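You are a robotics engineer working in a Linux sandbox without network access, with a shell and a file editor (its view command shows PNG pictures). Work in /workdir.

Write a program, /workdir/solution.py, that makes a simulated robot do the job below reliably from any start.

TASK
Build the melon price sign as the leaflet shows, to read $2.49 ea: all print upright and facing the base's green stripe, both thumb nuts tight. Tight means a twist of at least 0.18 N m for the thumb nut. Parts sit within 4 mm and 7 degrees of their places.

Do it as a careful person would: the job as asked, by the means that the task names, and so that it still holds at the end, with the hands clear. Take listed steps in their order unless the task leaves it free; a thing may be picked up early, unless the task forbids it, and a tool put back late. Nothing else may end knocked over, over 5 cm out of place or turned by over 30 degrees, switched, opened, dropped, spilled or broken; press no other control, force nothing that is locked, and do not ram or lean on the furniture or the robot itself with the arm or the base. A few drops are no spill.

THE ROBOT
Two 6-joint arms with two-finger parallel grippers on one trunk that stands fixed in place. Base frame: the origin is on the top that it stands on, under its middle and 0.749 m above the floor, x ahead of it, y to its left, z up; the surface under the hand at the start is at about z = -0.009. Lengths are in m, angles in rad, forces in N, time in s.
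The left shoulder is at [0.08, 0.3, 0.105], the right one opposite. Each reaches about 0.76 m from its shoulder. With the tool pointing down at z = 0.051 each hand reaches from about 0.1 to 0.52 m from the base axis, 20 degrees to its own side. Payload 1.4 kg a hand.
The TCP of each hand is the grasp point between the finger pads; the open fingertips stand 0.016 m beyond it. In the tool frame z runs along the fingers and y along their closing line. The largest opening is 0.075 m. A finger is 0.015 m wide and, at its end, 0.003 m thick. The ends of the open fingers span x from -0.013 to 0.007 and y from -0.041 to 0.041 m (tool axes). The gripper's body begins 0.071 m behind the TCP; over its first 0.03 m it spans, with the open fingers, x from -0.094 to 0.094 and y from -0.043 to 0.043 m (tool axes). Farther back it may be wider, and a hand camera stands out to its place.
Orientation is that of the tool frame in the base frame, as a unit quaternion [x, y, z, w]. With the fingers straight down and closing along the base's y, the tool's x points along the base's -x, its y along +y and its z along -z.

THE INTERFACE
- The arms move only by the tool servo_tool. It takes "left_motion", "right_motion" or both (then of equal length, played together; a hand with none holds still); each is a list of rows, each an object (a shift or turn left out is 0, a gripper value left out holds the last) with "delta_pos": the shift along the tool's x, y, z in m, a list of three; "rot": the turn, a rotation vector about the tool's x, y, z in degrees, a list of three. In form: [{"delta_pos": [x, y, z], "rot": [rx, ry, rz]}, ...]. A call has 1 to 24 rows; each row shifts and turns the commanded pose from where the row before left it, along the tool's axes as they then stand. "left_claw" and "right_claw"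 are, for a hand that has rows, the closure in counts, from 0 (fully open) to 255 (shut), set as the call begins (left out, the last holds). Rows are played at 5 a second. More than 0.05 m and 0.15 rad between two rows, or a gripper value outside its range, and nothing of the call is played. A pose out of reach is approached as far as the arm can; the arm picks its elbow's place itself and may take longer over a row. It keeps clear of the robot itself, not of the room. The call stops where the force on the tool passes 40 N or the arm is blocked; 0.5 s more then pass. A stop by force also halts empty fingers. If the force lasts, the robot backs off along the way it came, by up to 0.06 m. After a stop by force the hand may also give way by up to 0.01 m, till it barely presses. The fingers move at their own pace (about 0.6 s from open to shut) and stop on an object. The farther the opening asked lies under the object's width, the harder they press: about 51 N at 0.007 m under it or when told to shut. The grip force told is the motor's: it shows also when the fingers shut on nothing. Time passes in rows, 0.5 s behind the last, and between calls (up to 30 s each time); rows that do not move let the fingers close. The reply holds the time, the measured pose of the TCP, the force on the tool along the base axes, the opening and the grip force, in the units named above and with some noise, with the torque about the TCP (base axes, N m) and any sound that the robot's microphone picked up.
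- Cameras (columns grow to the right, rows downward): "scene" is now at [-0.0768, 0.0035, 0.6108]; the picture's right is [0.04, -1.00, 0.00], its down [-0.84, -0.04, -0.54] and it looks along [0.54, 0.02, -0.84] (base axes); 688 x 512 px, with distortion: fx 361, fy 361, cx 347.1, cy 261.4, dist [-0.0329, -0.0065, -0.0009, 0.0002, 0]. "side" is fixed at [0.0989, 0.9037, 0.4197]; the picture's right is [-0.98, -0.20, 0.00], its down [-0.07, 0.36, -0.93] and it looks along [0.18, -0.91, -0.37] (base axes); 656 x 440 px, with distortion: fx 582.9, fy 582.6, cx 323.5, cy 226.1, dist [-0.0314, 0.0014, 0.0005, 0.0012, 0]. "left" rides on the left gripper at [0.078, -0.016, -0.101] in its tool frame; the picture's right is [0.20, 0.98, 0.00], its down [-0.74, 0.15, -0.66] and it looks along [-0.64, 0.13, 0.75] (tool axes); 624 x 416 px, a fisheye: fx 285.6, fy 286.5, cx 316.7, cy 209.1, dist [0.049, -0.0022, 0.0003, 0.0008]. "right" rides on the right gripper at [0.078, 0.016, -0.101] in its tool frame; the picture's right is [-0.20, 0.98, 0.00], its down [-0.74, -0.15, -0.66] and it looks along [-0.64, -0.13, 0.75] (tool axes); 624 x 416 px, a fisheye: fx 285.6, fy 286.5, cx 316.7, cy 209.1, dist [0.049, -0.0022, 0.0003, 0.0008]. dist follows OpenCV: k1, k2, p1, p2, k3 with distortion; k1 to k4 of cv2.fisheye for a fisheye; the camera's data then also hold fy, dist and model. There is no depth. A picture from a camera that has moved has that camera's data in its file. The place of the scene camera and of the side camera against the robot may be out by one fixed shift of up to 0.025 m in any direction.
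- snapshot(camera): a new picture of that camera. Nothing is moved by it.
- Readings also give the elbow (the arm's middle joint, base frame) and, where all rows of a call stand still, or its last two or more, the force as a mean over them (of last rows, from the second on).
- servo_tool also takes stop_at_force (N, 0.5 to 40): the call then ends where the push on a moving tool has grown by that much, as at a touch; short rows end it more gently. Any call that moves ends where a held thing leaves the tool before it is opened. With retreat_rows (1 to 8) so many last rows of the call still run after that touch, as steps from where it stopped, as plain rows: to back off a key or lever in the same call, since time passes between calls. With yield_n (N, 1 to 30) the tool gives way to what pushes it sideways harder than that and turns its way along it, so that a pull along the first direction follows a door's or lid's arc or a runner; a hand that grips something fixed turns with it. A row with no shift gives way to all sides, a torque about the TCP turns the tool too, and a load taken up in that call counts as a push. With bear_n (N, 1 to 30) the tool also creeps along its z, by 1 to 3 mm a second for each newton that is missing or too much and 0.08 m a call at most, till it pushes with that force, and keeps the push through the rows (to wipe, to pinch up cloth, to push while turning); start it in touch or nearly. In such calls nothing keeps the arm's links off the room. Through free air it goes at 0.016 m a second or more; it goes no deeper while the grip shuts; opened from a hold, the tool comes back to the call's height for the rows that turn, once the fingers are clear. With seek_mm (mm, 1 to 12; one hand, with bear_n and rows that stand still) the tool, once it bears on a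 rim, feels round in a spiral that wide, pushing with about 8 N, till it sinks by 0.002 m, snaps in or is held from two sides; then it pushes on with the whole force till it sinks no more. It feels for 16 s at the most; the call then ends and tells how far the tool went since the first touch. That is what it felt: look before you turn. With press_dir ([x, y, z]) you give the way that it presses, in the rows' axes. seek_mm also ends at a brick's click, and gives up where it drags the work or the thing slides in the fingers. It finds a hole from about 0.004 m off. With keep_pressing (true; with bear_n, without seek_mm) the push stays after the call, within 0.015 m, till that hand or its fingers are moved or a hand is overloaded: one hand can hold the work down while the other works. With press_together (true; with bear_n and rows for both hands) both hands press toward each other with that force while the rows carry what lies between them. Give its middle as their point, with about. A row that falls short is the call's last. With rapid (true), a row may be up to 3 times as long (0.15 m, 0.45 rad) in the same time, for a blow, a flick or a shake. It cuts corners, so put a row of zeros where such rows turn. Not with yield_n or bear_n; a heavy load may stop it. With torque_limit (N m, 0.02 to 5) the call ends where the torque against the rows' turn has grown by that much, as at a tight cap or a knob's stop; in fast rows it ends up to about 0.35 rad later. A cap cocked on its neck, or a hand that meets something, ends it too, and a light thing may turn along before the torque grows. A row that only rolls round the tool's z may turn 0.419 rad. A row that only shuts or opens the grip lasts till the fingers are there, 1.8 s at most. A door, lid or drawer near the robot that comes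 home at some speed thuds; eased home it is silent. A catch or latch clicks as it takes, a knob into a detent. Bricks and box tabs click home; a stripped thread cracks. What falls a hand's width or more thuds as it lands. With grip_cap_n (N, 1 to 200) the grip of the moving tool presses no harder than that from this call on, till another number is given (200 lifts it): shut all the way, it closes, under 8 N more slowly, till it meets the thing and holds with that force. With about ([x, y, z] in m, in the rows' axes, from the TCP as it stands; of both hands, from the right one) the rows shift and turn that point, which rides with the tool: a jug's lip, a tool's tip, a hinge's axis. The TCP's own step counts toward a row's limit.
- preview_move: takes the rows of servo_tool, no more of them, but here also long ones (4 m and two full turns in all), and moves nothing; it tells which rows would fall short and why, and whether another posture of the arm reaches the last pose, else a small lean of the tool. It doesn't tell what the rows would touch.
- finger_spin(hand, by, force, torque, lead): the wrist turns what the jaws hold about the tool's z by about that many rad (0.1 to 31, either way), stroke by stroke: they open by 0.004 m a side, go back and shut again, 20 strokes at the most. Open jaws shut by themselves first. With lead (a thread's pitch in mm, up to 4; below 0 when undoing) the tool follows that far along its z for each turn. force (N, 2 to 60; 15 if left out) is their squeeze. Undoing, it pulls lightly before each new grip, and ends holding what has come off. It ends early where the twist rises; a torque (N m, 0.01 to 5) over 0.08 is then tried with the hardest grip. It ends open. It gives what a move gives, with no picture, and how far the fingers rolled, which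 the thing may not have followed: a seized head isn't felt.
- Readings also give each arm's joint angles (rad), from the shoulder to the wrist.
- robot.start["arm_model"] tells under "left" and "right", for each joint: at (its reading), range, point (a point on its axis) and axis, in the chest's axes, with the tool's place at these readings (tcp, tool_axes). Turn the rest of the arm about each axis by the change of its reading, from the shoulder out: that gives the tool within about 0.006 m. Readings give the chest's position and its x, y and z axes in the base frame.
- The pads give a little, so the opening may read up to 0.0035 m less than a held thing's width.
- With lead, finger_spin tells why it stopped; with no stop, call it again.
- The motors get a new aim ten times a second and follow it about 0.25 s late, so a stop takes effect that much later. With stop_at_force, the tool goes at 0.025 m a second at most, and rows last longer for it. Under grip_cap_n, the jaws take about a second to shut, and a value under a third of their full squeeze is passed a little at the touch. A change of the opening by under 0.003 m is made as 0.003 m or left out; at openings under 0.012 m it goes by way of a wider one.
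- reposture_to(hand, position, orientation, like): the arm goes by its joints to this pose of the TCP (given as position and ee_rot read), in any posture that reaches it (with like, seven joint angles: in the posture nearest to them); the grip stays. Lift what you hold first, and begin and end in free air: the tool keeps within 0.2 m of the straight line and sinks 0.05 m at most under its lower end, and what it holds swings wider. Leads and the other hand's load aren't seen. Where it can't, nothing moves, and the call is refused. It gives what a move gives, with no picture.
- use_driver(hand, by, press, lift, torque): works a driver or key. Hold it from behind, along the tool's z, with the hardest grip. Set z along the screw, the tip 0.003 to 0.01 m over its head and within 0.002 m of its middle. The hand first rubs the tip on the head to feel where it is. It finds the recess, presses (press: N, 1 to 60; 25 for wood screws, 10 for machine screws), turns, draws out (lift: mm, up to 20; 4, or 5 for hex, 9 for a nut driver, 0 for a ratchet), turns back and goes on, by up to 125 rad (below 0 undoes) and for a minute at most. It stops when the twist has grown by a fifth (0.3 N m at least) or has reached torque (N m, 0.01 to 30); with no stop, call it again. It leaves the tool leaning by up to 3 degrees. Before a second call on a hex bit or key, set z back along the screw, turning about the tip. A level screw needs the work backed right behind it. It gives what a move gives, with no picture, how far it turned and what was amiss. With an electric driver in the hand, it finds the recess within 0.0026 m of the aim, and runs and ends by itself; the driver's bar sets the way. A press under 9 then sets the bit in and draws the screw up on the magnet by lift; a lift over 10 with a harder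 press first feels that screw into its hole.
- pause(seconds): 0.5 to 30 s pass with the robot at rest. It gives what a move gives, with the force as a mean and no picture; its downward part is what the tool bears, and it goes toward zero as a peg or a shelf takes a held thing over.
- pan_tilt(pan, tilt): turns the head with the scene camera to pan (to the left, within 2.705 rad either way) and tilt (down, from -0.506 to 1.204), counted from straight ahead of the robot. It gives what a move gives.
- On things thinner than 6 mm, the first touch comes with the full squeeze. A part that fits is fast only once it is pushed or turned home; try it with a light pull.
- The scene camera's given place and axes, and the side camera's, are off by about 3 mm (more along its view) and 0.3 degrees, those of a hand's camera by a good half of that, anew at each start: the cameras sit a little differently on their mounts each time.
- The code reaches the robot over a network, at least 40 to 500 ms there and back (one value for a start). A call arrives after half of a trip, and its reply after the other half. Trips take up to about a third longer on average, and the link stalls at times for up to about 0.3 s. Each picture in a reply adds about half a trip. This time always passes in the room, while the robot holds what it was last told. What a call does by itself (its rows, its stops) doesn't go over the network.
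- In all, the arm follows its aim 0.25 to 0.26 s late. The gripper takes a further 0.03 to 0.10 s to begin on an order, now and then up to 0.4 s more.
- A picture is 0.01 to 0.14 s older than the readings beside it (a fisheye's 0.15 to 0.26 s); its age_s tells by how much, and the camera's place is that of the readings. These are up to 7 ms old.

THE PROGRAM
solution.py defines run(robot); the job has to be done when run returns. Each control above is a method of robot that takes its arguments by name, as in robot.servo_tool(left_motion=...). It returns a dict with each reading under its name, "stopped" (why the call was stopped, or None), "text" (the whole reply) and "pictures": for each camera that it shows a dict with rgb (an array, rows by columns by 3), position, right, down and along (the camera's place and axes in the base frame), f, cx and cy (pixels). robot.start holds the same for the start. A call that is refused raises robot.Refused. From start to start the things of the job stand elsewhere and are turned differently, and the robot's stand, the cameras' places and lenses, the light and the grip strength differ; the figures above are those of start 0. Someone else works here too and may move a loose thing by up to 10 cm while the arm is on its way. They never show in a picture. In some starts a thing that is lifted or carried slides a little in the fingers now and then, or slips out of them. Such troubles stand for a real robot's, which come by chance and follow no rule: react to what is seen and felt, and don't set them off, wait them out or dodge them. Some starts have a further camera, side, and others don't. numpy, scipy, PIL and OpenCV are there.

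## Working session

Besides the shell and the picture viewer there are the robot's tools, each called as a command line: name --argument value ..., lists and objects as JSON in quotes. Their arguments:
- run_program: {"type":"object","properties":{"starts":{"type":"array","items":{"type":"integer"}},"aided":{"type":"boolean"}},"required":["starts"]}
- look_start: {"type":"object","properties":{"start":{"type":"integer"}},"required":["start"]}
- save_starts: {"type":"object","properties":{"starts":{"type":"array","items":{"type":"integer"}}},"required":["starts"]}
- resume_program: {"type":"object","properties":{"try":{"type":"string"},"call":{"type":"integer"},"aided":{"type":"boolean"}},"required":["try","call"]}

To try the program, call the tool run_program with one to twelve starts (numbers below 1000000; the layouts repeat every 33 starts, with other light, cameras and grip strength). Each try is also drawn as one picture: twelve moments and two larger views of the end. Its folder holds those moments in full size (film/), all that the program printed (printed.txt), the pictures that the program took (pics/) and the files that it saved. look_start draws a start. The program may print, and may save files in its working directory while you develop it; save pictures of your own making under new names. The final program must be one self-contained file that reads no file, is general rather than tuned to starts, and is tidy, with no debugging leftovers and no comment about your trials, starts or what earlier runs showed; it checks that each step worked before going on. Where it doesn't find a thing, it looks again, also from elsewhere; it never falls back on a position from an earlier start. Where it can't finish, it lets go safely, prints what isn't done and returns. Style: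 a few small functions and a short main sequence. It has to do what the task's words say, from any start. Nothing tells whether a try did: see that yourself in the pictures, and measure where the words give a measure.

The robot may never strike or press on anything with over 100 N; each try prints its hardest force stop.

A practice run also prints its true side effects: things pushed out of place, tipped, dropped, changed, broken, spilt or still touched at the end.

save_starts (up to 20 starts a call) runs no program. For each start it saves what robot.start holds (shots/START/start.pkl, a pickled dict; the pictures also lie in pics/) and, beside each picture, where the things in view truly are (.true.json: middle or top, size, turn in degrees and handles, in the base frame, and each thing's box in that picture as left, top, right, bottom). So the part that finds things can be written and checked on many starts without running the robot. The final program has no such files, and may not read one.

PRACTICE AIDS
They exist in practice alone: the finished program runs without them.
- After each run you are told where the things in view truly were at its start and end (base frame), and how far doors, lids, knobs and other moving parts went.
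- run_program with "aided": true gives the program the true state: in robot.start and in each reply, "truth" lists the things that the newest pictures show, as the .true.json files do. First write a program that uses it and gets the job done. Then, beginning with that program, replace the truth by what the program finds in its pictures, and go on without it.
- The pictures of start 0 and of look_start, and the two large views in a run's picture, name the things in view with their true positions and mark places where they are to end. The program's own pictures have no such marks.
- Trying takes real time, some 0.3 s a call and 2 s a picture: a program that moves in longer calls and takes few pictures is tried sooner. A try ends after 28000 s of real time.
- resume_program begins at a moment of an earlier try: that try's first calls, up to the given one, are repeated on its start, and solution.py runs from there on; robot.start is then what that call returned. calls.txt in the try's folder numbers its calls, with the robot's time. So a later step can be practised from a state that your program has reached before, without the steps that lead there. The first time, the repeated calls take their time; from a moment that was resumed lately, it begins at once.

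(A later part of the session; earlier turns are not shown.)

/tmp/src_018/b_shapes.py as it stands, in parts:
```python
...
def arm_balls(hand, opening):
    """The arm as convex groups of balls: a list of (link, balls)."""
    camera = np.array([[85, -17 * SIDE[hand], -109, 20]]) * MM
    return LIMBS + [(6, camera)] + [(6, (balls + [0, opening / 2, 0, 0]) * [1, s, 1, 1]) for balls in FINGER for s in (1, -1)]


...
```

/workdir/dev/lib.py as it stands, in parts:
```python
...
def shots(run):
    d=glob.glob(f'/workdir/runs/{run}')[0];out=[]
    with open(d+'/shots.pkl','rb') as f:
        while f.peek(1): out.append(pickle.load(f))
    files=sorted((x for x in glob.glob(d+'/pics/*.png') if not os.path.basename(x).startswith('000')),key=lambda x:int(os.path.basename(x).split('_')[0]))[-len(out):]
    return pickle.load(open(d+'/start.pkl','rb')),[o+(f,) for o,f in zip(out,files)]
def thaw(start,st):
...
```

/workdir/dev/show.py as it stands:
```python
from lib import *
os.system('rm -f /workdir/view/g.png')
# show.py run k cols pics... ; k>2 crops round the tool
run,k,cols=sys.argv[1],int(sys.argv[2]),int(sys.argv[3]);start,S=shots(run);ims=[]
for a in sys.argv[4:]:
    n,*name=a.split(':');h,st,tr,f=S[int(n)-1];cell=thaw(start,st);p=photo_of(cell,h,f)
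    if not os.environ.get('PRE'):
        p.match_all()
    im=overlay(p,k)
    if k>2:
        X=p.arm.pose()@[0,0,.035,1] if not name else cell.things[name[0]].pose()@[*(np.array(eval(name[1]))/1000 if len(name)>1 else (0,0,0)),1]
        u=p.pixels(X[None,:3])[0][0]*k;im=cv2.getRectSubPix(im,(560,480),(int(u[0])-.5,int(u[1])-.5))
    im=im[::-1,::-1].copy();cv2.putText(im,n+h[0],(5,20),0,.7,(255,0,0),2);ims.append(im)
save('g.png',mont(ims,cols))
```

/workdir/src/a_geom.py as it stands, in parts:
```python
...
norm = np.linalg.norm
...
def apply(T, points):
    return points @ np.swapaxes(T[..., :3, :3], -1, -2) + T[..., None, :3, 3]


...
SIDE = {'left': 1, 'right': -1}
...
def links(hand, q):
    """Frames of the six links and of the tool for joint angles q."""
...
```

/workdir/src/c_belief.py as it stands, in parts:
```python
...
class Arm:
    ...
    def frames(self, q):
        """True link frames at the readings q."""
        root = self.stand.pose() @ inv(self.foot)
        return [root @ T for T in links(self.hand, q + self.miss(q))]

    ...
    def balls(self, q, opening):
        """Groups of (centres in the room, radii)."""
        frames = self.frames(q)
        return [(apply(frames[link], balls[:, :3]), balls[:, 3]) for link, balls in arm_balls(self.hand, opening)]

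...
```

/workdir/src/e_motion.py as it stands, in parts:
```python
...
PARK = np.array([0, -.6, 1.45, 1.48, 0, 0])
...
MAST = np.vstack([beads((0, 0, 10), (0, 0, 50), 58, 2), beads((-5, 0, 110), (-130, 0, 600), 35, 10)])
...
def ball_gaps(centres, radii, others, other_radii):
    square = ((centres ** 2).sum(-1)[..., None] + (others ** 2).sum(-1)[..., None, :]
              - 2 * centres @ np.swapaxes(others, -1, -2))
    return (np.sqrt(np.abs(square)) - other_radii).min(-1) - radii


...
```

run_program --starts '[101,102,103,104,105,106,107,108,109,114]'

```text
start 101: the program ran to its end; ended at 2195 s after 1565 calls; force stops 0; side effects: none; picture: runs/019_start101/film.png
truly, at the start (base frame, m): sign base middle [0.339, -0.183, 0.009], turned -81.0 degrees; nine tile middle [0.226, 0.177, 0.037], turned -101.0 degrees; dollar tile middle [0.216, 0.124, 0.037], turned -101.0 degrees; two tile middle [0.195, 0.018, 0.037], turned -101.0 degrees; each tile middle [0.284, 0.11, 0.069], turned -101.0 degrees; four tile middle [0.274, 0.057, 0.069], turned -101.0 degrees; grooved post middle [0.435, 0.137, 0.085], turned -70.0 degrees; grooved post middle [0.456, 0.081, 0.085], turned -70.0 degrees; origin strip middle [0.174, -0.426, 0.006], turned -113.0 degrees; name panel middle [0.373, -0.544, 0.025], turned -81.0 degrees; cross bar middle [0.486, -0.55, 0.003], turned -72.0 degrees; melon topper middle [0.509, -0.061, 0.034], turned -70.0 degrees; star topper middle [0.48, 0.016, 0.046], turned -70.0 degrees; thumb nut middle [0.449, -0.266, 0.005], turned -50.0 degrees; thumb nut middle [0.175, -0.169, 0.005], turned 71.0 degrees; five tile middle [0.295, 0.163, 0.069], turned -101.0 degrees
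truly, at the end (base frame, m): sign base middle [0.339, -0.183, 0.009], turned -81.0 degrees; nine tile middle [0.345, -0.224, 0.043], turned -81.0 degrees; dollar tile middle [0.326, -0.102, 0.043], turned -81.0 degrees; two tile middle [0.332, -0.143, 0.043], turned -81.0 degrees; each tile middle [0.348, -0.286, 0.024], turned 14.0 degrees; four tile middle [0.339, -0.183, 0.043], turned -81.0 degrees; grooved post middle [0.321, -0.069, 0.085], turned -82.0 degrees; grooved post middle [0.201, -0.089, 0.08], turned 170.0 degrees; origin strip middle [0.174, -0.426, 0.006], turned -113.0 degrees; name panel middle [0.373, -0.544, 0.025], turned -81.0 degrees; cross bar middle [0.486, -0.55, 0.003], turned -72.0 degrees; melon topper middle [0.509, -0.062, 0.034], turned -69.0 degrees; star topper middle [0.479, 0.015, 0.046], turned -69.0 degrees; thumb nut middle [0.449, -0.266, 0.005], turned -50.0 degrees; thumb nut middle [0.175, -0.169, 0.005], turned 71.0 degrees; five tile middle [0.295, 0.163, 0.069], turned -101.0 degrees
tile $: the right arm fell short
post 2: the post 2 is caught on the way to its seat
post 2: the right arm fell short
post 2: the right arm fell short
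post 2: the post 2 does not go in
post 2: the right arm fell short
post 2: the post 2 does not go in
post 2: the post 2 does not go in
post 2: the right arm fell short
post 2: the post 2 does not go in
post 2: the post 2 does not go in
Not done (the post 2 does not go in): post 2, origin strip, name panel, cross bar, nut 1, nut 2, melon topper, star topper

start 102: the program ran to its end; ended at 3021 s after 2156 calls; force stops 0; side effects: none; picture: runs/019_start102/film.png
truly, at the start (base frame, m): sign base middle [0.276, -0.22, 0.009], turned 91.0 degrees; nine tile middle [0.227, 0.191, 0.037], turned -120.0 degrees; dollar tile middle [0.2, 0.144, 0.037], turned -120.0 degrees; two tile middle [0.146, 0.051, 0.037], turned -120.0 degrees; each tile middle [0.261, 0.109, 0.069], turned -120.0 degrees; four tile middle [0.234, 0.063, 0.069], turned -120.0 degrees; grooved post middle [0.446, 0.143, 0.085], turned -89.0 degrees; grooved post middle [0.447, 0.083, 0.085], turned -89.0 degrees; origin strip middle [0.267, -0.547, 0.014], turned -78.0 degrees; name panel middle [0.315, -0.536, 0.024], turned -78.0 degrees; cross bar middle [0.454, -0.468, 0.003], turned -100.0 degrees; melon topper middle [0.45, -0.069, 0.034], turned -89.0 degrees; star topper middle [0.448, 0.013, 0.045], turned -89.0 degrees; thumb nut middle [0.152, -0.308, 0.004], turned -6.0 degrees; thumb nut middle [0.413, -0.283, 0.004], turned -146.0 degrees; five tile middle [0.288, 0.156, 0.069], turned -120.0 degrees
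truly, at the end (base frame, m): sign base middle [0.276, -0.22, 0.009], turned 91.0 degrees; nine tile middle [0.275, -0.179, 0.043], turned 91.0 degrees; dollar tile middle [0.277, -0.301, 0.043], turned 91.0 degrees; two tile middle [0.276, -0.26, 0.043], turned 90.0 degrees; each tile middle [0.274, -0.138, 0.043], turned 91.0 degrees; four tile middle [0.276, -0.22, 0.043], turned 91.0 degrees; grooved post middle [0.274, -0.104, 0.085], turned -90.0 degrees; grooved post middle [0.278, -0.336, 0.085], turned 91.0 degrees; origin strip middle [0.276, -0.219, 0.087], turned 91.0 degrees; name panel middle [0.276, -0.22, 0.119], turned 91.0 degrees; cross bar middle [0.275, -0.221, 0.15], turned 91.0 degrees; melon topper middle [0.276, -0.266, 0.169], turned 91.0 degrees; star topper middle [0.274, -0.176, 0.18], turned 91.0 degrees; thumb nut middle [0.274, -0.101, 0.163], turned 152.0 degrees; thumb nut middle [0.278, -0.339, 0.163], turned -132.0 degrees; five tile middle [0.288, 0.156, 0.069], turned -120.0 degrees
melon topper: the melon topper sticks
The sign is built.

start 103: the program ran to its end; ended at 2870 s after 1982 calls; force stops 0; side effects: none; picture: runs/019_start103/film.png
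truly, at the start (base frame, m): sign base middle [0.192, -0.231, 0.007], turned 98.0 degrees; nine tile middle [0.171, 0.14, 0.035], turned -71.0 degrees; dollar tile middle [0.189, 0.089, 0.035], turned -71.0 degrees; two tile middle [0.225, -0.013, 0.035], turned -71.0 degrees; each tile middle [0.255, 0.112, 0.067], turned -71.0 degrees; four tile middle [0.273, 0.061, 0.067], turned -71.0 degrees; grooved post middle [0.393, 0.127, 0.083], turned -92.0 degrees; grooved post middle [0.391, 0.067, 0.083], turned -92.0 degrees; origin strip middle [0.137, -0.466, 0.004], turned 97.0 degrees; name panel middle [0.349, -0.516, 0.022], turned -86.0 degrees; cross bar middle [0.458, -0.521, 0.001], turned 116.0 degrees; melon topper middle [0.384, -0.085, 0.032], turned -92.0 degrees; star topper middle [0.388, -0.003, 0.043], turned -92.0 degrees; thumb nut middle [0.513, 0.12, 0.002], turned 76.0 degrees; thumb nut middle [0.292, -0.376, 0.002], turned -11.0 degrees; five tile middle [0.237, 0.163, 0.067], turned -71.0 degrees
truly, at the end (base frame, m): sign base middle [0.192, -0.231, 0.007], turned 98.0 degrees; nine tile middle [0.186, -0.191, 0.041], turned 98.0 degrees; dollar tile middle [0.204, -0.312, 0.041], turned 98.0 degrees; two tile middle [0.198, -0.272, 0.041], turned 98.0 degrees; each tile middle [0.18, -0.15, 0.041], turned 98.0 degrees; four tile middle [0.192, -0.231, 0.041], turned 98.0 degrees; grooved post middle [0.175, -0.117, 0.083], turned -82.0 degrees; grooved post middle [0.209, -0.346, 0.083], turned 98.0 degrees; origin strip middle [0.192, -0.231, 0.085], turned 99.0 degrees; name panel middle [0.192, -0.231, 0.117], turned 98.0 degrees; cross bar middle [0.193, -0.23, 0.148], turned -82.0 degrees; melon topper middle [0.199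, -0.275, 0.167], turned 98.0 degrees; star topper middle [0.186, -0.186, 0.178], turned 99.0 degrees; thumb nut middle [0.174, -0.114, 0.161], turned 64.0 degrees; thumb nut middle [0.209, -0.349, 0.161], turned -121.0 degrees; five tile middle [0.237, 0.163, 0.067], turned -71.0 degrees
The sign is built.

start 104: the program ran to its end; ended at 2718 s after 2084 calls; force stops 0; side effects: none; picture: runs/019_start104/film.png
truly, at the start (base frame, m): sign base middle [0.137, 0.021, 0.003], turned -93.0 degrees; nine tile middle [0.199, 0.401, 0.031], turned -100.0 degrees; dollar tile middle [0.19, 0.348, 0.031], turned -100.0 degrees; two tile middle [0.172, 0.241, 0.031], turned -100.0 degrees; each tile middle [0.259, 0.336, 0.063], turned -100.0 degrees; four tile middle [0.25, 0.283, 0.063], turned -100.0 degrees; grooved post middle [0.381, 0.257, 0.079], turned -87.0 degrees; grooved post middle [0.384, 0.197, 0.079], turned -87.0 degrees; origin strip middle [0.272, -0.203, 0.008], turned -72.0 degrees; name panel middle [0.319, -0.188, 0.018], turned -72.0 degrees; cross bar middle [0.407, -0.244, -0.003], turned -88.0 degrees; melon topper middle [0.391, 0.046, 0.028], turned -87.0 degrees; star topper middle [0.388, 0.128, 0.039], turned -87.0 degrees; thumb nut middle [0.289, 0.082, -0.002], turned -76.0 degrees; thumb nut middle [0.285, -0.383, -0.002], turned 121.0 degrees; three tile middle [0.241, 0.23, 0.063], turned -100.0 degrees
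truly, at the end (base frame, m): sign base middle [0.137, 0.021, 0.003], turned -93.0 degrees; nine tile middle [0.134, -0.019, 0.037], turned -93.0 degrees; dollar tile middle [0.142, 0.103, 0.037], turned -93.0 degrees; two tile middle [0.14, 0.063, 0.037], turned -93.0 degrees; each tile middle [0.132, -0.06, 0.037], turned -93.0 degrees; four tile middle [0.137, 0.021, 0.037], turned -93.0 degrees; grooved post middle [0.13, -0.094, 0.079], turned 87.0 degrees; grooved post middle [0.144, 0.137, 0.079], turned -94.0 degrees; origin strip middle [0.137, 0.021, 0.081], turned -93.0 degrees; name panel middle [0.153, 0.062, 0.038], turned -95.0 degrees; cross bar middle [0.137, 0.022, 0.144], turned 86.0 degrees; melon topper middle [0.14, 0.067, 0.163], turned -94.0 degrees; star topper middle [0.134, -0.023, 0.174], turned -93.0 degrees; thumb nut middle [0.13, -0.097, 0.157], turned -37.0 degrees; thumb nut middle [0.144, 0.14, 0.157], turned -144.0 degrees; three tile middle [0.241, 0.23, 0.063], turned -100.0 degrees
origin strip: the origin strip is not between the fingers
name panel: the left arm fell short
nut 1: the nut 1 does not go in
nut 1: the nut 1 does not go in
The sign is built.

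start 105: the program ran to its end; ended at 2193 s after 1318 calls; force stops 0; side effects: none; picture: runs/019_start105/film.png
truly, at the start (base frame, m): sign base middle [0.257, -0.052, 0.006], turned 93.0 degrees; nine tile middle [0.162, 0.329, 0.034], turned -88.0 degrees; dollar tile middle [0.163, 0.276, 0.034], turned -88.0 degrees; two tile middle [0.166, 0.168, 0.034], turned -88.0 degrees; each tile middle [0.233, 0.277, 0.066], turned -88.0 degrees; four tile middle [0.235, 0.223, 0.066], turned -88.0 degrees; grooved post middle [0.418, 0.285, 0.082], turned -96.0 degrees; grooved post middle [0.412, 0.226, 0.082], turned -96.0 degrees; origin strip middle [0.166, -0.395, 0.011], turned -88.0 degrees; name panel middle [0.216, -0.394, 0.022], turned -88.0 degrees; cross bar middle [0.341, -0.417, 0.0], turned 86.0 degrees; melon topper middle [0.397, 0.074, 0.031], turned -96.0 degrees; star topper middle [0.405, 0.156, 0.043], turned -96.0 degrees; thumb nut middle [0.427, -0.116, 0.002], turned 128.0 degrees; thumb nut middle [0.114, -0.147, 0.002], turned -100.0 degrees; post holder middle [0.408, 0.184, 0.006], turned -96.0 degrees
truly, at the end (base frame, m): sign base middle [0.351, 0.1, 0.042], turned 106.0 degrees; nine tile middle [0.351, 0.128, 0.086], turned 104.0 degrees; dollar tile middle [0.481, -0.093, -0.003], turned 176.0 degrees; two tile middle [0.372, 0.053, 0.066], turned 104.0 degrees; each tile middle [0.347, 0.164, 0.098], turned 99.0 degrees; four tile middle [0.414, 0.079, 0.036], turned 81.0 degrees; grooved post middle [0.272, 0.393, 0.006], turned -95.0 degrees; grooved post middle [0.432, 0.225, 0.082], turned -84.0 degrees; origin strip middle [0.166, -0.395, 0.011], turned -88.0 degrees; name panel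 middle [0.216, -0.394, 0.022], turned -88.0 degrees; cross bar middle [0.341, -0.417, 0.0], turned 86.0 degrees; melon topper middle [0.451, 0.075, 0.031], turned -84.0 degrees; star topper middle [0.435, 0.155, 0.042], turned -84.0 degrees; thumb nut middle [0.427, -0.116, 0.002], turned 128.0 degrees; thumb nut middle [0.114, -0.147, 0.002], turned -100.0 degrees; seven tile middle [0.242, 0.185, 0.034], turned -127.0 degrees
tile 4: the right arm fell short
tile 9: the left arm fell short
post 1: the left arm fell short
post 1: the left arm fell short
post 1: the post 1 is caught on the way to its seat
post 1: the post 1 is caught on the way to its seat
post 1: the base is not where it was
post 1: not found: base, tile 9, tile $, tile 2., tile ea, tile 4
post 1: stopped in row 14 (left hand): the held thing left the tool; the commanded pose is now the measured one
post 1: not found: base, tile 9, tile $, tile 2., tile ea, tile 4, post 1
post 1: not found: base, tile 9, tile $, tile 2., tile ea, tile 4, post 1
post 1: not found: base, tile 9, tile $, tile 2., tile ea, tile 4, post 1
Not done (not found: base, tile 9, tile $, tile 2., tile ea, tile 4, post 1): post 1, post 2, origin strip, name panel, cross bar, nut 1, nut 2, melon topper, star topper

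start 106: the program ran to its end; ended at 2960 s after 1837 calls; force stops 0; side effects: none; picture: runs/019_start106/film.png
truly, at the start (base frame, m): sign base middle [0.348, 0.0, 0.012], turned -178.0 degrees; nine tile middle [0.259, 0.346, 0.04], turned -70.0 degrees; dollar tile middle [0.278, 0.295, 0.04], turned -70.0 degrees; two tile middle [0.315, 0.193, 0.04], turned -70.0 degrees; each tile middle [0.343, 0.319, 0.072], turned -70.0 degrees; four tile middle [0.362, 0.268, 0.072], turned -70.0 degrees; grooved post middle [0.508, 0.362, 0.088], turned -105.0 degrees; grooved post middle [0.493, 0.304, 0.088], turned -105.0 degrees; origin strip middle [0.367, -0.218, 0.009], turned 74.0 degrees; name panel middle [0.281, -0.278, 0.027], turned -97.0 degrees; cross bar middle [0.441, -0.317, 0.006], turned 95.0 degrees; melon topper middle [0.455, 0.157, 0.037], turned -105.0 degrees; star topper middle [0.475, 0.236, 0.048], turned -105.0 degrees; thumb nut middle [0.361, 0.111, 0.007], turned -156.0 degrees; thumb nut middle [0.115, -0.173, 0.007], turned -136.0 degrees; three tile middle [0.38, 0.217, 0.072], turned -70.0 degrees
truly, at the end (base frame, m): sign base middle [0.348, 0.0, 0.012], turned -178.0 degrees; nine tile middle [0.307, -0.002, 0.046], turned -178.0 degrees; dollar tile middle [0.429, 0.003, 0.046], turned -178.0 degrees; two tile middle [0.389, 0.002, 0.046], turned -178.0 degrees; each tile middle [0.266, -0.003, 0.046], turned -178.0 degrees; four tile middle [0.348, 0.0, 0.046], turned -178.0 degrees; grooved post middle [0.232, -0.004, 0.088], turned 1.0 degrees; grooved post middle [0.464, 0.004, 0.088], turned -178.0 degrees; origin strip middle [0.347, 0.0, 0.09], turned -178.0 degrees; name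 panel middle [0.347, 0.0, 0.122], turned -178.0 degrees; cross bar middle [0.349, -0.001, 0.152], turned -178.0 degrees; melon topper middle [0.394, 0.001, 0.171], turned -179.0 degrees; star topper middle [0.305, -0.002, 0.183], turned -178.0 degrees; thumb nut middle [0.467, 0.004, 0.166], turned 178.0 degrees; thumb nut middle [0.229, -0.004, 0.166], turned -99.0 degrees; five tile middle [0.325, 0.37, 0.072], turned -70.0 degrees
melon topper: the right arm fell short
The sign is built.

start 107: the program ran to its end; ended at 1833 s after 1228 calls; force stops 0; side effects: none; picture: runs/019_start107/film.png
truly, at the start (base frame, m): sign base middle [0.257, -0.149, 0.006], turned -87.0 degrees; nine tile middle [0.222, 0.219, 0.034], turned -91.0 degrees; dollar tile middle [0.221, 0.165, 0.034], turned -91.0 degrees; two tile middle [0.219, 0.057, 0.034], turned -91.0 degrees; each tile middle [0.291, 0.164, 0.066], turned -91.0 degrees; four tile middle [0.29, 0.11, 0.066], turned -91.0 degrees; grooved post middle [0.384, 0.15, 0.082], turned -89.0 degrees; grooved post middle [0.385, 0.09, 0.082], turned -89.0 degrees; origin strip middle [0.23, -0.484, 0.011], turned -127.0 degrees; name panel middle [0.27, -0.514, 0.022], turned -127.0 degrees; cross bar middle [0.406, -0.38, 0.0], turned -87.0 degrees; melon topper middle [0.388, -0.062, 0.031], turned -89.0 degrees; star topper middle [0.386, 0.02, 0.043], turned -89.0 degrees; thumb nut middle [0.375, -0.147, 0.002], turned 75.0 degrees; thumb nut middle [0.118, -0.124, 0.002], turned -83.0 degrees; five tile middle [0.292, 0.218, 0.066], turned -91.0 degrees
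truly, at the end (base frame, m): sign base middle [0.207, -0.211, 0.006], turned -83.0 degrees; nine tile middle [0.213, -0.252, 0.04], turned -83.0 degrees; dollar tile middle [0.197, -0.13, 0.04], turned -83.0 degrees; two tile middle [0.202, -0.17, 0.04], turned -83.0 degrees; each tile middle [0.216, -0.293, 0.04], turned -83.0 degrees; four tile middle [0.207, -0.211, 0.04], turned -83.0 degrees; grooved post middle [0.193, -0.096, 0.082], turned -83.0 degrees; grooved post middle [0.22, -0.326, 0.082], turned 97.0 degrees; origin strip middle [0.231, -0.464, 0.01], turned -106.0 degrees; name panel middle [0.268, -0.515, 0.022], turned -126.0 degrees; cross bar middle [0.406, -0.38, 0.0], turned -87.0 degrees; melon topper middle [0.387, -0.063, 0.031], turned -89.0 degrees; star topper middle [0.386, 0.019, 0.043], turned -89.0 degrees; thumb nut middle [0.375, -0.147, 0.002], turned 75.0 degrees; thumb nut middle [0.118, -0.124, 0.002], turned -83.0 degrees; five tile middle [0.291, 0.218, 0.066], turned -91.0 degrees
tile $: the base is not where it was
origin strip: stopped in row 7 (right hand): the held thing left the tool; the commanded pose is now the measured one
origin strip: stopped in row 1 (right hand): the held thing left the tool; the commanded pose is now the measured one
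origin strip: the origin strip is not where it was
origin strip: the origin strip is not where it was
origin strip: the origin strip is not between the fingers
origin strip: the origin strip is not between the fingers
origin strip: the origin strip is not where it was
origin strip: the origin strip is not where it was
origin strip: the origin strip is not where it was
origin strip: the origin strip is not where it was
Not done (the origin strip is not where it was): origin strip, name panel, cross bar, nut 1, nut 2, melon topper, star topper

start 108: the program ran to its end; ended at 2228 s after 1920 calls; force stops 0; side effects: none; picture: runs/019_start108/film.png
truly, at the start (base frame, m): sign base middle [0.206, -0.204, 0.006], turned -87.0 degrees; nine tile middle [0.17, 0.151, 0.034], turned -66.0 degrees; dollar tile middle [0.192, 0.102, 0.034], turned -66.0 degrees; two tile middle [0.235, 0.003, 0.034], turned -66.0 degrees; each tile middle [0.256, 0.13, 0.066], turned -66.0 degrees; four tile middle [0.278, 0.081, 0.066], turned -66.0 degrees; grooved post middle [0.41, 0.073, 0.082], turned -86.0 degrees; grooved post middle [0.414, 0.013, 0.082], turned -86.0 degrees; origin strip middle [0.075, -0.568, 0.003], turned -79.0 degrees; name panel middle [0.301, -0.529, 0.021], turned -89.0 degrees; cross bar middle [0.522, -0.565, 0.0], turned 21.0 degrees; melon topper middle [0.424, -0.138, 0.031], turned -86.0 degrees; star topper middle [0.419, -0.057, 0.042], turned -86.0 degrees; thumb nut middle [0.399, -0.357, 0.001], turned 2.0 degrees; thumb nut middle [0.328, -0.219, 0.001], turned 86.0 degrees; five tile middle [0.234, 0.18, 0.066], turned -66.0 degrees
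truly, at the end (base frame, m): sign base middle [0.206, -0.204, 0.006], turned -87.0 degrees; nine tile middle [0.208, -0.245, 0.04], turned -87.0 degrees; dollar tile middle [0.202, -0.123, 0.04], turned -87.0 degrees; two tile middle [0.204, -0.163, 0.04], turned -87.0 degrees; each tile middle [0.21, -0.286, 0.04], turned -87.0 degrees; four tile middle [0.206, -0.205, 0.04], turned -87.0 degrees; grooved post middle [0.201, -0.089, 0.082], turned -88.0 degrees; grooved post middle [0.212, -0.32, 0.082], turned 92.0 degrees; origin strip middle [0.206, -0.205, 0.084], turned -87.0 degrees; name panel middle [0.206, -0.204, 0.116], turned -87.0 degrees; cross bar middle [0.206, -0.203, 0.147], turned 93.0 degrees; melon topper middle [0.204, -0.158, 0.166], turned -87.0 degrees; star topper middle [0.209, -0.248, 0.177], turned -87.0 degrees; thumb nut middle [0.212, -0.323, 0.16], turned -45.0 degrees; thumb nut middle [0.2, -0.086, 0.16], turned 41.0 degrees; five tile middle [0.233, 0.179, 0.066], turned -66.0 degrees
nut 2: the nut 2 does not go in
The sign is built.

start 109: the program ran to its end; ended at 3455 s after 2317 calls; force stops 0; side effects: none; picture: runs/019_start109/film.png
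truly, at the start (base frame, m): sign base middle [0.253, -0.091, 0.003], turned 67.0 degrees; nine tile middle [0.21, 0.271, 0.031], turned -76.0 degrees; dollar tile middle [0.223, 0.219, 0.031], turned -76.0 degrees; two tile middle [0.249, 0.114, 0.031], turned -76.0 degrees; each tile middle [0.291, 0.235, 0.063], turned -76.0 degrees; four tile middle [0.304, 0.183, 0.063], turned -76.0 degrees; grooved post middle [0.422, 0.218, 0.079], turned -88.0 degrees; grooved post middle [0.424, 0.158, 0.079], turned -88.0 degrees; origin strip middle [0.22, -0.258, 0.0], turned -1.0 degrees; name panel middle [0.298, -0.392, 0.018], turned -74.0 degrees; cross bar middle [0.422, -0.246, -0.003], turned -79.0 degrees; melon topper middle [0.43, 0.006, 0.028], turned -88.0 degrees; star topper middle [0.427, 0.088, 0.039], turned -88.0 degrees; thumb nut middle [0.565, -0.269, -0.002], turned -105.0 degrees; thumb nut middle [0.442, -0.068, -0.002], turned -59.0 degrees; five tile middle [0.278, 0.288, 0.063], turned -76.0 degrees
truly, at the end (base frame, m): sign base middle [0.253, -0.091, 0.003], turned 67.0 degrees; nine tile middle [0.269, -0.053, 0.037], turned 67.0 degrees; dollar tile middle [0.22, -0.166, 0.037], turned 67.0 degrees; two tile middle [0.236, -0.129, 0.037], turned 67.0 degrees; each tile middle [0.285, -0.015, 0.037], turned 67.0 degrees; four tile middle [0.253, -0.091, 0.037], turned 66.0 degrees; grooved post middle [0.298, 0.016, 0.079], turned -114.0 degrees; grooved post middle [0.207, -0.197, 0.079], turned 66.0 degrees; origin strip middle [0.253, -0.091, 0.081], turned 67.0 degrees; name panel middle [0.253, -0.091, 0.113], turned 67.0 degrees; cross bar middle [0.252, -0.091, 0.144], turned 68.0 degrees; melon topper middle [0.235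, -0.133, 0.163], turned 68.0 degrees; star topper middle [0.269, -0.05, 0.174], turned 68.0 degrees; thumb nut middle [0.299, 0.018, 0.157], turned -91.0 degrees; thumb nut middle [0.206, -0.2, 0.157], turned -60.0 degrees; five tile middle [0.278, 0.288, 0.063], turned -76.0 degrees
melon topper: the melon topper does not go in
The sign is built.

start 114: the program ran to its end; ended at 3994 s after 2340 calls; force stops 0; side effects: none; picture: runs/019_start114/film.png
truly, at the start (base frame, m): sign base middle [0.304, -0.096, 0.003], turned -79.0 degrees; nine tile middle [0.214, 0.308, 0.031], turned -95.0 degrees; dollar tile middle [0.209, 0.254, 0.031], turned -95.0 degrees; two tile middle [0.2, 0.147, 0.031], turned -95.0 degrees; each tile middle [0.279, 0.248, 0.063], turned -95.0 degrees; four tile middle [0.274, 0.194, 0.063], turned -95.0 degrees; grooved post middle [0.365, 0.288, 0.079], turned -82.0 degrees; grooved post middle [0.374, 0.228, 0.079], turned -82.0 degrees; origin strip middle [0.626, -0.345, 0.0], turned 82.0 degrees; name panel middle [0.38, -0.395, 0.018], turned -74.0 degrees; cross bar middle [0.167, -0.214, -0.003], turned -88.0 degrees; melon topper middle [0.395, 0.078, 0.028], turned -82.0 degrees; star topper middle [0.384, 0.159, 0.039], turned -82.0 degrees; thumb nut middle [0.247, 0.072, -0.002], turned -156.0 degrees; thumb nut middle [0.128, 0.018, -0.002], turned 86.0 degrees; five tile middle [0.284, 0.302, 0.063], turned -95.0 degrees
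truly, at the end (base frame, m): sign base middle [0.304, -0.096, 0.003], turned -79.0 degrees; nine tile middle [0.313, -0.135, 0.037], turned -79.0 degrees; dollar tile middle [0.288, -0.015, 0.037], turned -79.0 degrees; two tile middle [0.296, -0.055, 0.037], turned -79.0 degrees; each tile middle [0.32, -0.176, 0.037], turned -78.0 degrees; four tile middle [0.306, -0.095, 0.037], turned -79.0 degrees; grooved post middle [0.282, 0.018, 0.079], turned -79.0 degrees; grooved post middle [0.327, -0.209, 0.079], turned 101.0 degrees; origin strip middle [0.305, -0.096, 0.081], turned -79.0 degrees; name panel middle [0.305, -0.095, 0.113], turned -79.0 degrees; cross bar middle [0.192, -0.169, 0.015], turned -132.0 degrees; melon topper middle [0.395, 0.078, 0.028], turned -82.0 degrees; star topper middle [0.383, 0.159, 0.039], turned -82.0 degrees; thumb nut middle [0.247, 0.072, -0.002], turned -156.0 degrees; thumb nut middle [0.128, 0.018, -0.002], turned 86.0 degrees; five tile middle [0.283, 0.302, 0.063], turned -95.0 degrees
origin strip: stopped in row 4 (right hand): the held thing left the tool; the commanded pose is now the measured one
cross bar: stopped in row 19 (right hand): the held thing left the tool; the commanded pose is now the measured one
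cross bar: not found: cross bar
cross bar: not found: cross bar
cross bar: not found: cross bar, nut 2
cross bar: not found: cross bar
cross bar: not found: cross bar, nut 2
cross bar: not found: cross bar
cross bar: not found: cross bar, nut 2
cross bar: not found: cross bar
cross bar: not found: cross bar, nut 2
Not done (not found: cross bar, nut 2): cross bar, nut 1, nut 2, melon topper, star topper
```

```bash
cd /workdir; cat /tmp/dryall.txt; echo; for r in 101 104 105 106; do echo == $r; grep -m2 -B5 "SETBACK.*fell short" runs/019_start$r/log.txt | cut -c1-170; done
```

```text
== 101
 112 stripe 0.49
 112 PLAN tile $ call 53 [('right', [0.0, 0.054], -10)] 0.39
 122   pic 18 r [0.5 1.5 0.3] 
 129   pic 19 r [0.1 0.1 0.1] 
 136   pic 20 r [-0.1  0.5  0.5] 
 138 SETBACK the right arm fell short
--
 878    .. [ 6.4 -0.9 49. ] [ 6.4 -1.1 49.3] [-0.1, -0.6, -0.5]
 891   pic 157 r [ 1.9  0.4 -0.3] post2:43/46 base:6/7
 893   pic 158 l [ 0.4  0.3 -0.1] base:18/47 post2:37/43
 893    .. [-22.1  -3.7  38.4] [-22.2  -3.1  35.8] [1.0, 1.8, 7.6]
 893 STEP (0,)
 896 SETBACK the right arm fell short
== 104
1077 PLAN name panel call 856 [('right', [0.043, 0.025], -20)] 0.12
1082   pic 258 r [0.1 0.5 0.2] base:14/27 tile$:1/4 mepanel:18/29
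1082    .. [ 5.3  0.5 29.2] [ 4.7  0.1 29.7] [0.6, -1.5, -2.3]
1086 left hand out of reach, approached as far as the arm can: row 23 (row 23: joint 4 at its end (1 is at the shoulder); short by 0.007 m and 0.14 rad)
1093 left hand out of reach, approached as far as the arm can: row 5 (row 5: joint 4 at its end (1 is at the shoulder); short by 0.009 m and 0.14 rad)
1094 SETBACK the left arm fell short
== 105
 390   pic 80 l [-0.3 -0.5  0.2] tile4:22/23
 390 PLAN tile 4 call 295 [('left', [-0.0, 0.055], -10)] 0.18
 400   pic 81 l [0.2 0.2 0.7] base:38/45 tile4:22/23
 400    .. [ 1.6 -2.8 66.7] [ 1.6 -2.4 67.1] [-2.8, 4.5, -2.6]
 406 right hand out of reach, approached as far as the arm can: row 10 (row 10: joint 4 at its end (1 is at the shoulder); short by 0.012 m and 0.122 rad)
 411 SETBACK the right arm fell short
--
 490 left hand out of reach, approached as far as the arm can: row 2 (row 2: the arm would meet the robot's body; short by 0.004 m and 0.035 rad)
 495 GRIP 4.20
 501   pic 102 l [-0.4  0.2 -0.7] tile9:21/21
 501 PLAN tile 9 call 383 [('left', [0.001, 0.059], -9)] 0.18
 501 left hand out of reach, approached as far as the arm can: row 5 (row 5: joint 4 at its end (1 is at the shoulder); short by 0.032 m and 0.07 rad)
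 505 SETBACK the left arm fell short
== 106
2719 GRIP 2.90
2725    moved tile holder [ 8.9 50.1  6.1 49.3] [ 5.7 -2.1  0.   0.  -0.  -9.8]
2725   pic 427 r [-0.4  3.9  2.7] ntopper:30/31
2725 PLAN melon topper call 1677 [('right', [-0.024, 0.046], -54)] 0.14
2725 right hand out of reach, approached as far as the arm can: row 2 (row 2: the arm is stretched; short by 0.012 m and 0.035 rad)
2728 SETBACK the right arm fell short
```

```bash
cd /workdir; grep -h "out of reach" runs/019*/log.txt | sed 's/.*(row [0-9]*: //; s/(1 is.*//; s/;.*//' | sort | uniq -c; grep -c "out of reach" runs/019*/log.txt | tr '\n' ' '; grep "out of reach" runs/019*/log.txt | sed 's/runs.019_start//; s/.log.txt//; s/out of reach, approached as far as the arm can: //; s/(1 is at the shoulder)//' | cut -c1-140 | head -40; cat /tmp/dry0.txt /tmp/dry1.txt | grep -o "^[0-9][0-9]* \|!!.*\|.*Error.*" | tr '\n' ' '| cut -c1-1500; cat dev/near.py
```

```text
      6 joint 4 at its end 
      1 the arm is stretched
      4 the arm would meet the robot's body
runs/019_start101/log.txt:3 runs/019_start102/log.txt:0 runs/019_start103/log.txt:0 runs/019_start104/log.txt:3 runs/019_start105/log.txt:4 runs/019_start106/log.txt:1 runs/019_start107/log.txt:0 runs/019_start108/log.txt:0 runs/019_start109/log.txt:0 runs/019_start114/log.txt:0 101:  76 right hand row 18 (row 18: the arm would meet the robot's body; short by 0.007 m and 0.07 rad)
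101:1207 right hand row 3 (row 3: joint 4 at its end ; short by 0.009 m and 0.017 rad)
101:1656 right hand row 3 (row 3: joint 4 at its end ; short by 0.007 m and 0.0 rad)
104: 770 left hand row 20 (row 20: the arm would meet the robot's body; short by 0.016 m and 0.035 rad)
104:1086 left hand row 23 (row 23: joint 4 at its end ; short by 0.007 m and 0.14 rad)
104:1093 left hand row 5 (row 5: joint 4 at its end ; short by 0.009 m and 0.14 rad)
105: 154 right hand row 21 (row 21: the arm would meet the robot's body; short by 0.014 m and 0.035 rad)
105: 406 right hand row 10 (row 10: joint 4 at its end ; short by 0.012 m and 0.122 rad)
105: 490 left hand row 2 (row 2: the arm would meet the robot's body; short by 0.004 m and 0.035 rad)
105: 501 left hand row 5 (row 5: joint 4 at its end ; short by 0.032 m and 0.07 rad)
106:2725 right hand row 2 (row 2: the arm is stretched; short by 0.012 m and 0.035 rad)
0  2  4  6  8  10  12  14  16  18  20  22  24  26  28  30  3  5  7  9  11  13  15  17  19  21  23  25  27  29  31  
from lib import *
start,S=shots(sys.argv[1])
for n in sys.argv[2:]:
    h,st,tr,f=S[int(n)-1];cell=thaw(start,st)
    for a in cell.arms:
        c,r=joined(a.balls(a.q,a.opening)[1:]);out=[]
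        for t in cell.things.values():
            g=np.min([norm(np.maximum(np.abs(apply(inv(T),c))-half,0),axis=1)-r for T,half in t.solids()],0);out.append((round(1000*g.min()),t.name,int(g.argmin())))
        print(n,h[0],a.hand,a.q,a.pose()[:3,3]*100,sorted(out)[:3],'aim-q',joints_for(a.hand,a.aim)-a.q)
```

```bash
cd /workdir/dev; python3 near.py 019_start101 18 19 20 21 | grep right; python3 show.py 019_start101 1 3 18 19 20; sed -n '/^ 138/,/^ 200/p' ../runs/019_start101/log.txt | head -12 | cut -c1-150; grep -n "PLAN\|SITS\|SETBACK\|thud" ../runs/019_start101/log.txt | sed -n 10,40p | cut -c1-150
```

```text
18 r right [1.2  0.71 0.83 1.34 0.06 0.12] [22.69 11.85 12.31] [(35, 'tile $', 32), (38, 'tile ea', 46), (45, 'tile 7', 32)] aim-q [ 0.05  0.01  0.05 -0.02 -0.03  0.01]
19 r right [1.2  0.69 0.87 1.32 0.06 0.12] [22.48 11.57 11.99] [(33, 'tile $', 32), (39, 'tile ea', 47), (42, 'tile 7', 32)] aim-q [ 0.06  0.01  0.05 -0.02 -0.04  0.01]
20 r right [1.21 0.7  0.96 1.23 0.06 0.12] [22.45 12.05  9.64] [(9, 'tile $', 32), (31, 'tile 9', 35), (32, 'tile 7', 32)] aim-q [ 0.05 -0.01  0.06 -0.03 -0.04  0.  ]
21 r right [1.25 0.7  0.94 1.28 0.03 0.11] [20.99 11.49  9.7 ] [(14, 'tile $', 32), (26, 'tile 7', 45), (40, 'tile 9', 35)] aim-q [-0.01  0.01 -0.04  0.02  0.01  0.01]
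 138 SETBACK the right arm fell short
 146 PLAN tile $ call 74 [('right', [0.0, 0.054], -10)] 0.39
 154   pic 21 r [-0.1  1.6 -0.3] 
 160   pic 22 r [-0.4 -0.4  0.4] 
 165   pic 23 r [-0.1  0.3 -0. ] 
 168   pic 24 r [ 0.1  0.2 -0.3] 
 175 GRIP 4.10
 180   pic 25 r [ 0.4  0.2 -0.5] tile$:22/22
 180 PLAN tile $ call 101 [('right', [-0.0, 0.054], -10)] 0.22
 189   pic 26 r [ 0.8 -0.2  1. ] base:36/36 tile$:20/22
 189    .. [ 0.8 -0.8 64.8] [ 0.8 -0.9 65.8] [1.7, 1.9, 2.2]
 208   pic 27 r [-0.6  0.4  0.7] base:37/42 tile$:21/22
120: 389 PLAN tile 4 call 259 [('right', [0.0, 0.052], -20)] 0.17
159: 465 SITS [  0.    0.5 -12. ] [  0.   -0.1 -12. ]
160: 465 PLAN tile 9 call 320 [('right', [0.0, 0.054], -20)] 0.29
167: 501 PLAN tile 9 call 342 [('right', [0.0, 0.053], -20)] 0.14
203: 574 SITS [  0.    0.1 -12. ] [  0.   -0.2 -12. ]
204: 574 PLAN tile ea call 397 [('right', [0.0, 0.054], -20)] 0.32
211: 610 PLAN tile ea call 421 [('right', [0.0, 0.053], -20)] 0.15
239: 673 SITS [  0.   -0.2 -12. ] [  0.   -0.4 -12. ]
240: 673 PLAN post 1 call 464 [('left', [0.0, 0.095], -25)] 0.19
241: 673 PLAN post 1 call 464 [('left', [0.0, 0.095], -25)] 0.21
242: 673 PLAN post 1 call 464 [('left', [0.0, 0.095], -25)] 0.20
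249: 708 PLAN post 1 call 485 [('left', [-0.001, 0.093], -25)] 0.13
280: 770 SITS [ -0.3   0.2 -19.2] [ -0.3   0.4 -19.1]
281: 770 PLAN post 2 call 533 [('right', [0.0, 0.095], 45)] 2.42
288: 819 PLAN post 2 call 566 [('right', [0.0, 0.094], 45)] 0.09
299: 856 SETBACK the post 2 is caught on the way to its seat
301: 872 PLAN post 2 call 593 [('right', [-0.0, 0.093], 37)] 0.09
308: 896 SETBACK the right arm fell short
310: 910 SETBACK the right arm fell short
330: 985 PLAN post 2 call 660 [('right', [-0.0, 0.093], 37)] 0.11
420:1195 SETBACK the post 2 does not go in
423:1209 SETBACK the right arm fell short
425:1217 PLAN post 2 call 827 [('right', [-0.0, 0.093], 37)] 0.09
514:1369 SETBACK the post 2 does not go in
534:1457 PLAN post 2 call 1010 [('right', [-0.0, 0.093], 37)] 0.11
620:1644 SETBACK the post 2 does not go in
623:1657 SETBACK the right arm fell short
625:1665 PLAN post 2 call 1158 [('right', [-0.0, 0.093], 37)] 0.10
729:1856 SETBACK the post 2 does not go in
749:1944 PLAN post 2 call 1381 [('right', [-0.0, 0.093], 37)] 0.10
863:2167 SETBACK the post 2 does not go in
```

View /workdir/view/g.png

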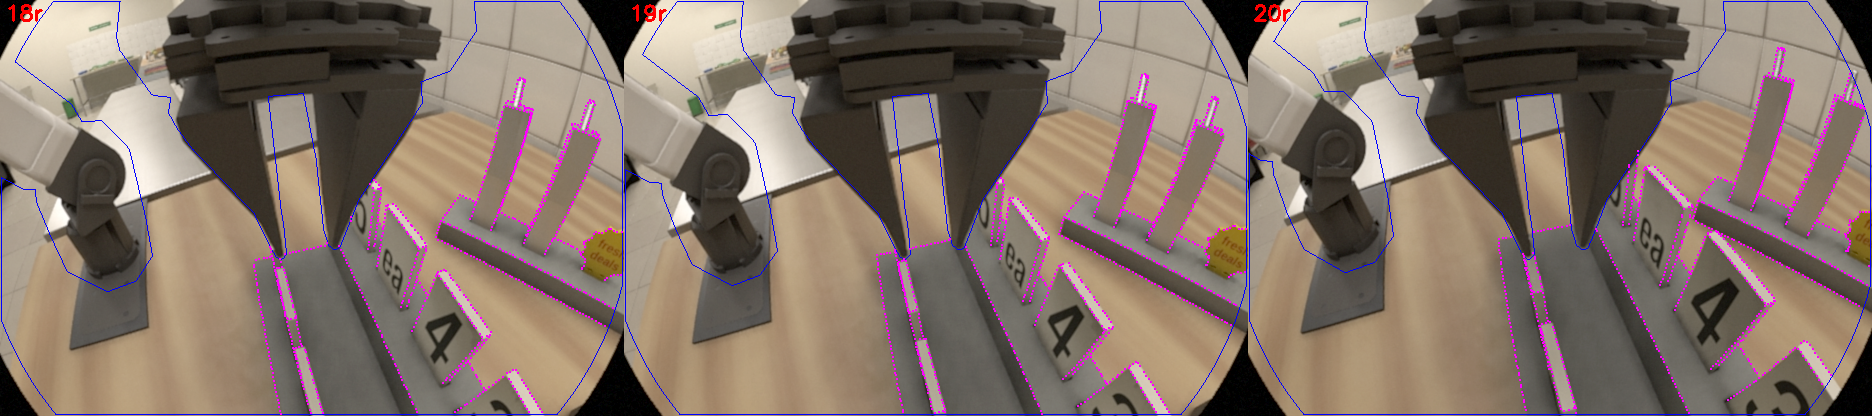

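```bash
cd /workdir/dev; for r in 101 104 105; do grep -B2 -A2 "robot's body" ../runs/019_start$r/log.txt | cut -c1-110; done; cat > mast.py <<'E'
from lib import *
# least gap between mast and each limb, for all pictures
for run in sys.argv[1:]:
    start,S=shots(run);out=[]
    for n,(h,st,tr,f) in enumerate(S):
        for hand,a in zip(SIDE,st['arms']):
            fr=links(hand,a['q']);g=[(ball_gaps(apply(fr[l],b[:,:3]),b[:,3],MAST[:,:3],MAST[:,3]).min(),k) for k,(l,b) in enumerate(arm_balls(hand,a['opening']))]
            m=min(g);out.append((round(m[0]*1000),m[1],hand[0],n+1,round(st['time']),a['q']))
    out.sort(key=lambda o:o[0]);last=[]
    for o in out:
        if o[0]<60 and all(norm(o[-1]-l)>.2 for l in last): print(run[-3:],*o);last.append(o[-1])
E
python3 mast.py 019_start10{1,2,3,4,5,6,7,8,9}
```

```text
  76 patches nut 2 [69.6]
  76 choose nut 2 [91.2]
  76 right hand out of reach, approached as far as the arm can: row 18 (row 18: the arm would meet the robot's
 112   pic 17 r [-0.4  1.3 -0.4] base:80/87
 112 FACE base -1.00 3.83 0.92
 765    .. [ -0.1  -0.2 -19.1] [ -0.1   0.  -19.1] [-0.1, 0.6, -2.5]
 765 SITS [ -0.1  -0.2 -19.1] [ -0.1   0.  -19.1]
 770 left hand out of reach, approached as far as the arm can: row 20 (row 20: the arm would meet the robot's 
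 776    moved leaflet [ 7.6 17.3  6.1 17.5] [-3.4 -0.8 -0.  -0.   0.  31.5]
 776   pic 186 l [ 1.7 -2.3 -2.7] 
 141   pic 23 l [ 0.   0.7 -0. ] base:43/45 tile$:16/17
 141    .. [ 0.1 -4.2 15.2] [ 0.1 -3.9 15.7] [-0.3, 1.6, 0.9]
 154 right hand out of reach, approached as far as the arm can: row 21 (row 21: the arm would meet the robot's
 160   pic 24 l [ 0.2 -0.2  0.5] base:41/43 tile$:16/16
 161   pic 25 r [-1.6 -1.7 -1. ] base:80/87 tile$:25/25
--
 487   pic 100 l [0.1 0.3 0. ] 
 490   pic 101 l [0.1 0.2 0.1] 
 490 left hand out of reach, approached as far as the arm can: row 2 (row 2: the arm would meet the robot's bo
 495 GRIP 4.20
 501   pic 102 l [-0.4  0.2 -0.7] tile9:21/21
101 24 3 r 468 2190 [ 1.64 -0.13  1.78  1.49 -0.27  1.32]
101 38 3 l 49 309 [-1.51 -0.09  2.37 -0.18  0.57 -1.81]
101 43 2 l 69 410 [-1.58  0.56  1.27  1.3   0.77 -1.25]
101 53 2 l 176 1040 [-1.46  0.42  1.95 -0.23  0.62 -1.97]
102 49 3 l 70 376 [-1.42  0.27  2.26 -0.37  0.52 -1.81]
103 20 8 l 70 386 [-1.09 -0.23  2.95 -1.37 -0.36  1.22]
103 38 12 r 178 946 [ 2.16 -0.55  2.44  1.16 -0.67  0.74]
103 53 11 l 154 819 [-1.41  0.11  1.8   0.61 -0.16  1.88]
104 27 10 l 17 104 [-1.37 -0.09  2.12  0.77  0.12  0.71]
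104 27 11 l 261 1129 [-2.06 -0.92  2.7   0.42  0.71 -1.68]
104 28 12 r 24 149 [ 1.77 -0.82  2.77  0.49 -0.38  1.74]
105 31 3 r 105 532 [ 1.59 -0.41  2.7   0.38 -0.72  1.71]
105 34 8 l 17 101 [-1.47  0.54  1.48  1.2   0.95  1.44]
105 52 3 r 24 160 [ 1.68 -0.57  2.61  0.98 -0.65  1.2 ]
106 44 5 l 170 971 [-1.56  0.1   1.61  1.42  0.47 -1.47]
107 24 3 r 39 266 [ 2.09 -0.31  2.41  1.17 -0.75  1.57]
107 57 2 l 177 800 [-1.57  0.45  1.26  0.85  0.14 -0.71]
108 37 3 r 17 98 [ 1.58 -0.27  2.46  1.32 -0.9  -1.58]
108 38 8 l 154 646 [-1.51  0.4   1.21  0.95  0.35  0.42]
108 44 11 r 393 1616 [1.18 0.28 1.9  0.99 0.55 1.74]
108 45 8 l 249 929 [-1.2  -0.36  1.96  0.24 -0.12  1.1 ]
108 47 11 l 24 143 [-1.37 -0.32  2.26  0.87  0.05 -1.74]
108 55 8 l 46 215 [-1.17 -0.22  2.33  0.1  -0.15  0.29]
109 33 3 r 140 793 [ 1.51  0.35  1.93  0.79 -0.82  0.76]
109 43 3 l 221 1233 [-1.66 -0.51  2.23  0.98  0.68 -1.79]
109 57 8 l 17 114 [-1.31  0.32  1.84  0.33  0.44  0.86]
```

```bash
cd /workdir/dev; cat > mast2.py <<'E'
from lib import *
for run,a,b,hand in (('101',16,17,1),('104',185,186,0),('105',23,25,1),('105',101,101,0)):
    start,S=shots('019_start'+run);c=thaw(start,S[b-1][1]);arm=c.arms[hand];qa=S[a-1][1]['arms'][hand]['q'];qb=arm.q
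    if run=='101': qa=PARK+[0,0,0,0,0,qa[5]]
    print(run,qa,qb,arm.opening)
    for q in np.linspace(qa,qb,9 if a!=b else 1):
        G=arm.balls(q,arm.opening);g=[(round(1000*ball_gaps(*x,MAST[:,:3],MAST[:,3]).min()),k) for k,x in enumerate(G)]
        own=[(round(1000*ball_gaps(*x,*y).min()),k+4,j) for k,x in enumerate(G[4:]) for j,y in enumerate(G[:3])]
        print('   ',min(g),min(own),arm.frames(q)[-1][:3,3]*100,end='')
        print()
E
python3 mast2.py
```

```text
101 [ 0.   -0.6   1.45  1.48  0.   -1.58] [ 1.37 -0.39  2.54  0.57 -0.89 -0.48] 0.075
    (196, 0) (40, 4, 2) [ 24.94 -25.3   35.6 ]
    (196, 0) (45, 4, 2) [ 26.9  -23.66  31.88]
    (195, 0) (50, 4, 2) [ 28.14 -21.57  27.93]
    (194, 0) (54, 4, 2) [ 28.57 -19.31  23.87]
    (170, 8) (57, 4, 2) [ 28.23 -17.16  19.85]
    (145, 8) (60, 4, 2) [ 27.22 -15.38  16.01]
    (122, 8) (62, 4, 2) [ 25.75 -14.13  12.49]
    (115, 8) (64, 4, 2) [ 24.05 -13.51   9.4 ]
    (85, 3) (40, 8, 0) [ 22.33 -13.51   6.85]
104 [-1.38  0.36  1.06  1.42 -0.09 -0.26] [-1.42  0.69  1.26  0.65  0.86  1.06] 0.0748
    (76, 12) (43, 4, 2) [12.88 -6.35 19.67]
    (93, 8) (47, 4, 2) [14.35 -8.3  17.81]
    (75, 8) (51, 4, 2) [ 15.78 -10.23  15.99]
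    (62, 8) (54, 4, 2) [ 17.18 -12.13  14.23]
    (63, 8) (57, 4, 2) [ 18.57 -13.99  12.55]
    (76, 8) (59, 4, 2) [ 19.97 -15.76  10.99]
    (88, 2) (61, 4, 2) [ 21.36 -17.42   9.57]
    (84, 2) (62, 4, 2) [ 22.74 -18.91   8.34]
    (78, 2) (62, 4, 2) [ 24.09 -20.21   7.31]
105 [-0.5  -0.6   1.45  1.48  0.   -1.59] [ 1.68 -0.57  2.61  0.98 -0.65  1.2 ] 0.0749
    (155, 2) (41, 4, 2) [ 24.43 -35.53  36.59]
    (190, 1) (44, 4, 2) [ 25.35 -31.78  31.62]
    (196, 0) (46, 4, 2) [ 24.98 -28.4   26.8 ]
    (195, 0) (49, 4, 2) [ 23.86 -25.78  22.4 ]
    (193, 0) (49, 8, 1) [ 22.58 -23.87  18.61]
    (191, 0) (25, 8, 1) [ 21.48 -22.28  15.46]
    (136, 11) (37, 8, 1) [ 20.51 -20.55  12.87]
    (83, 3) (31, 11, 0) [ 19.3  -18.47  10.66]
    (50, 3) (25, 11, 0) [ 17.43 -16.2    8.59]
105 [ 0.52 -0.68  2.46  1.28  0.09  1.07] [ 0.52 -0.68  2.46  1.28  0.09  1.07] 0.022
    (157, 1) (2, 11, 0) [15.87 32.86  7.18]
```

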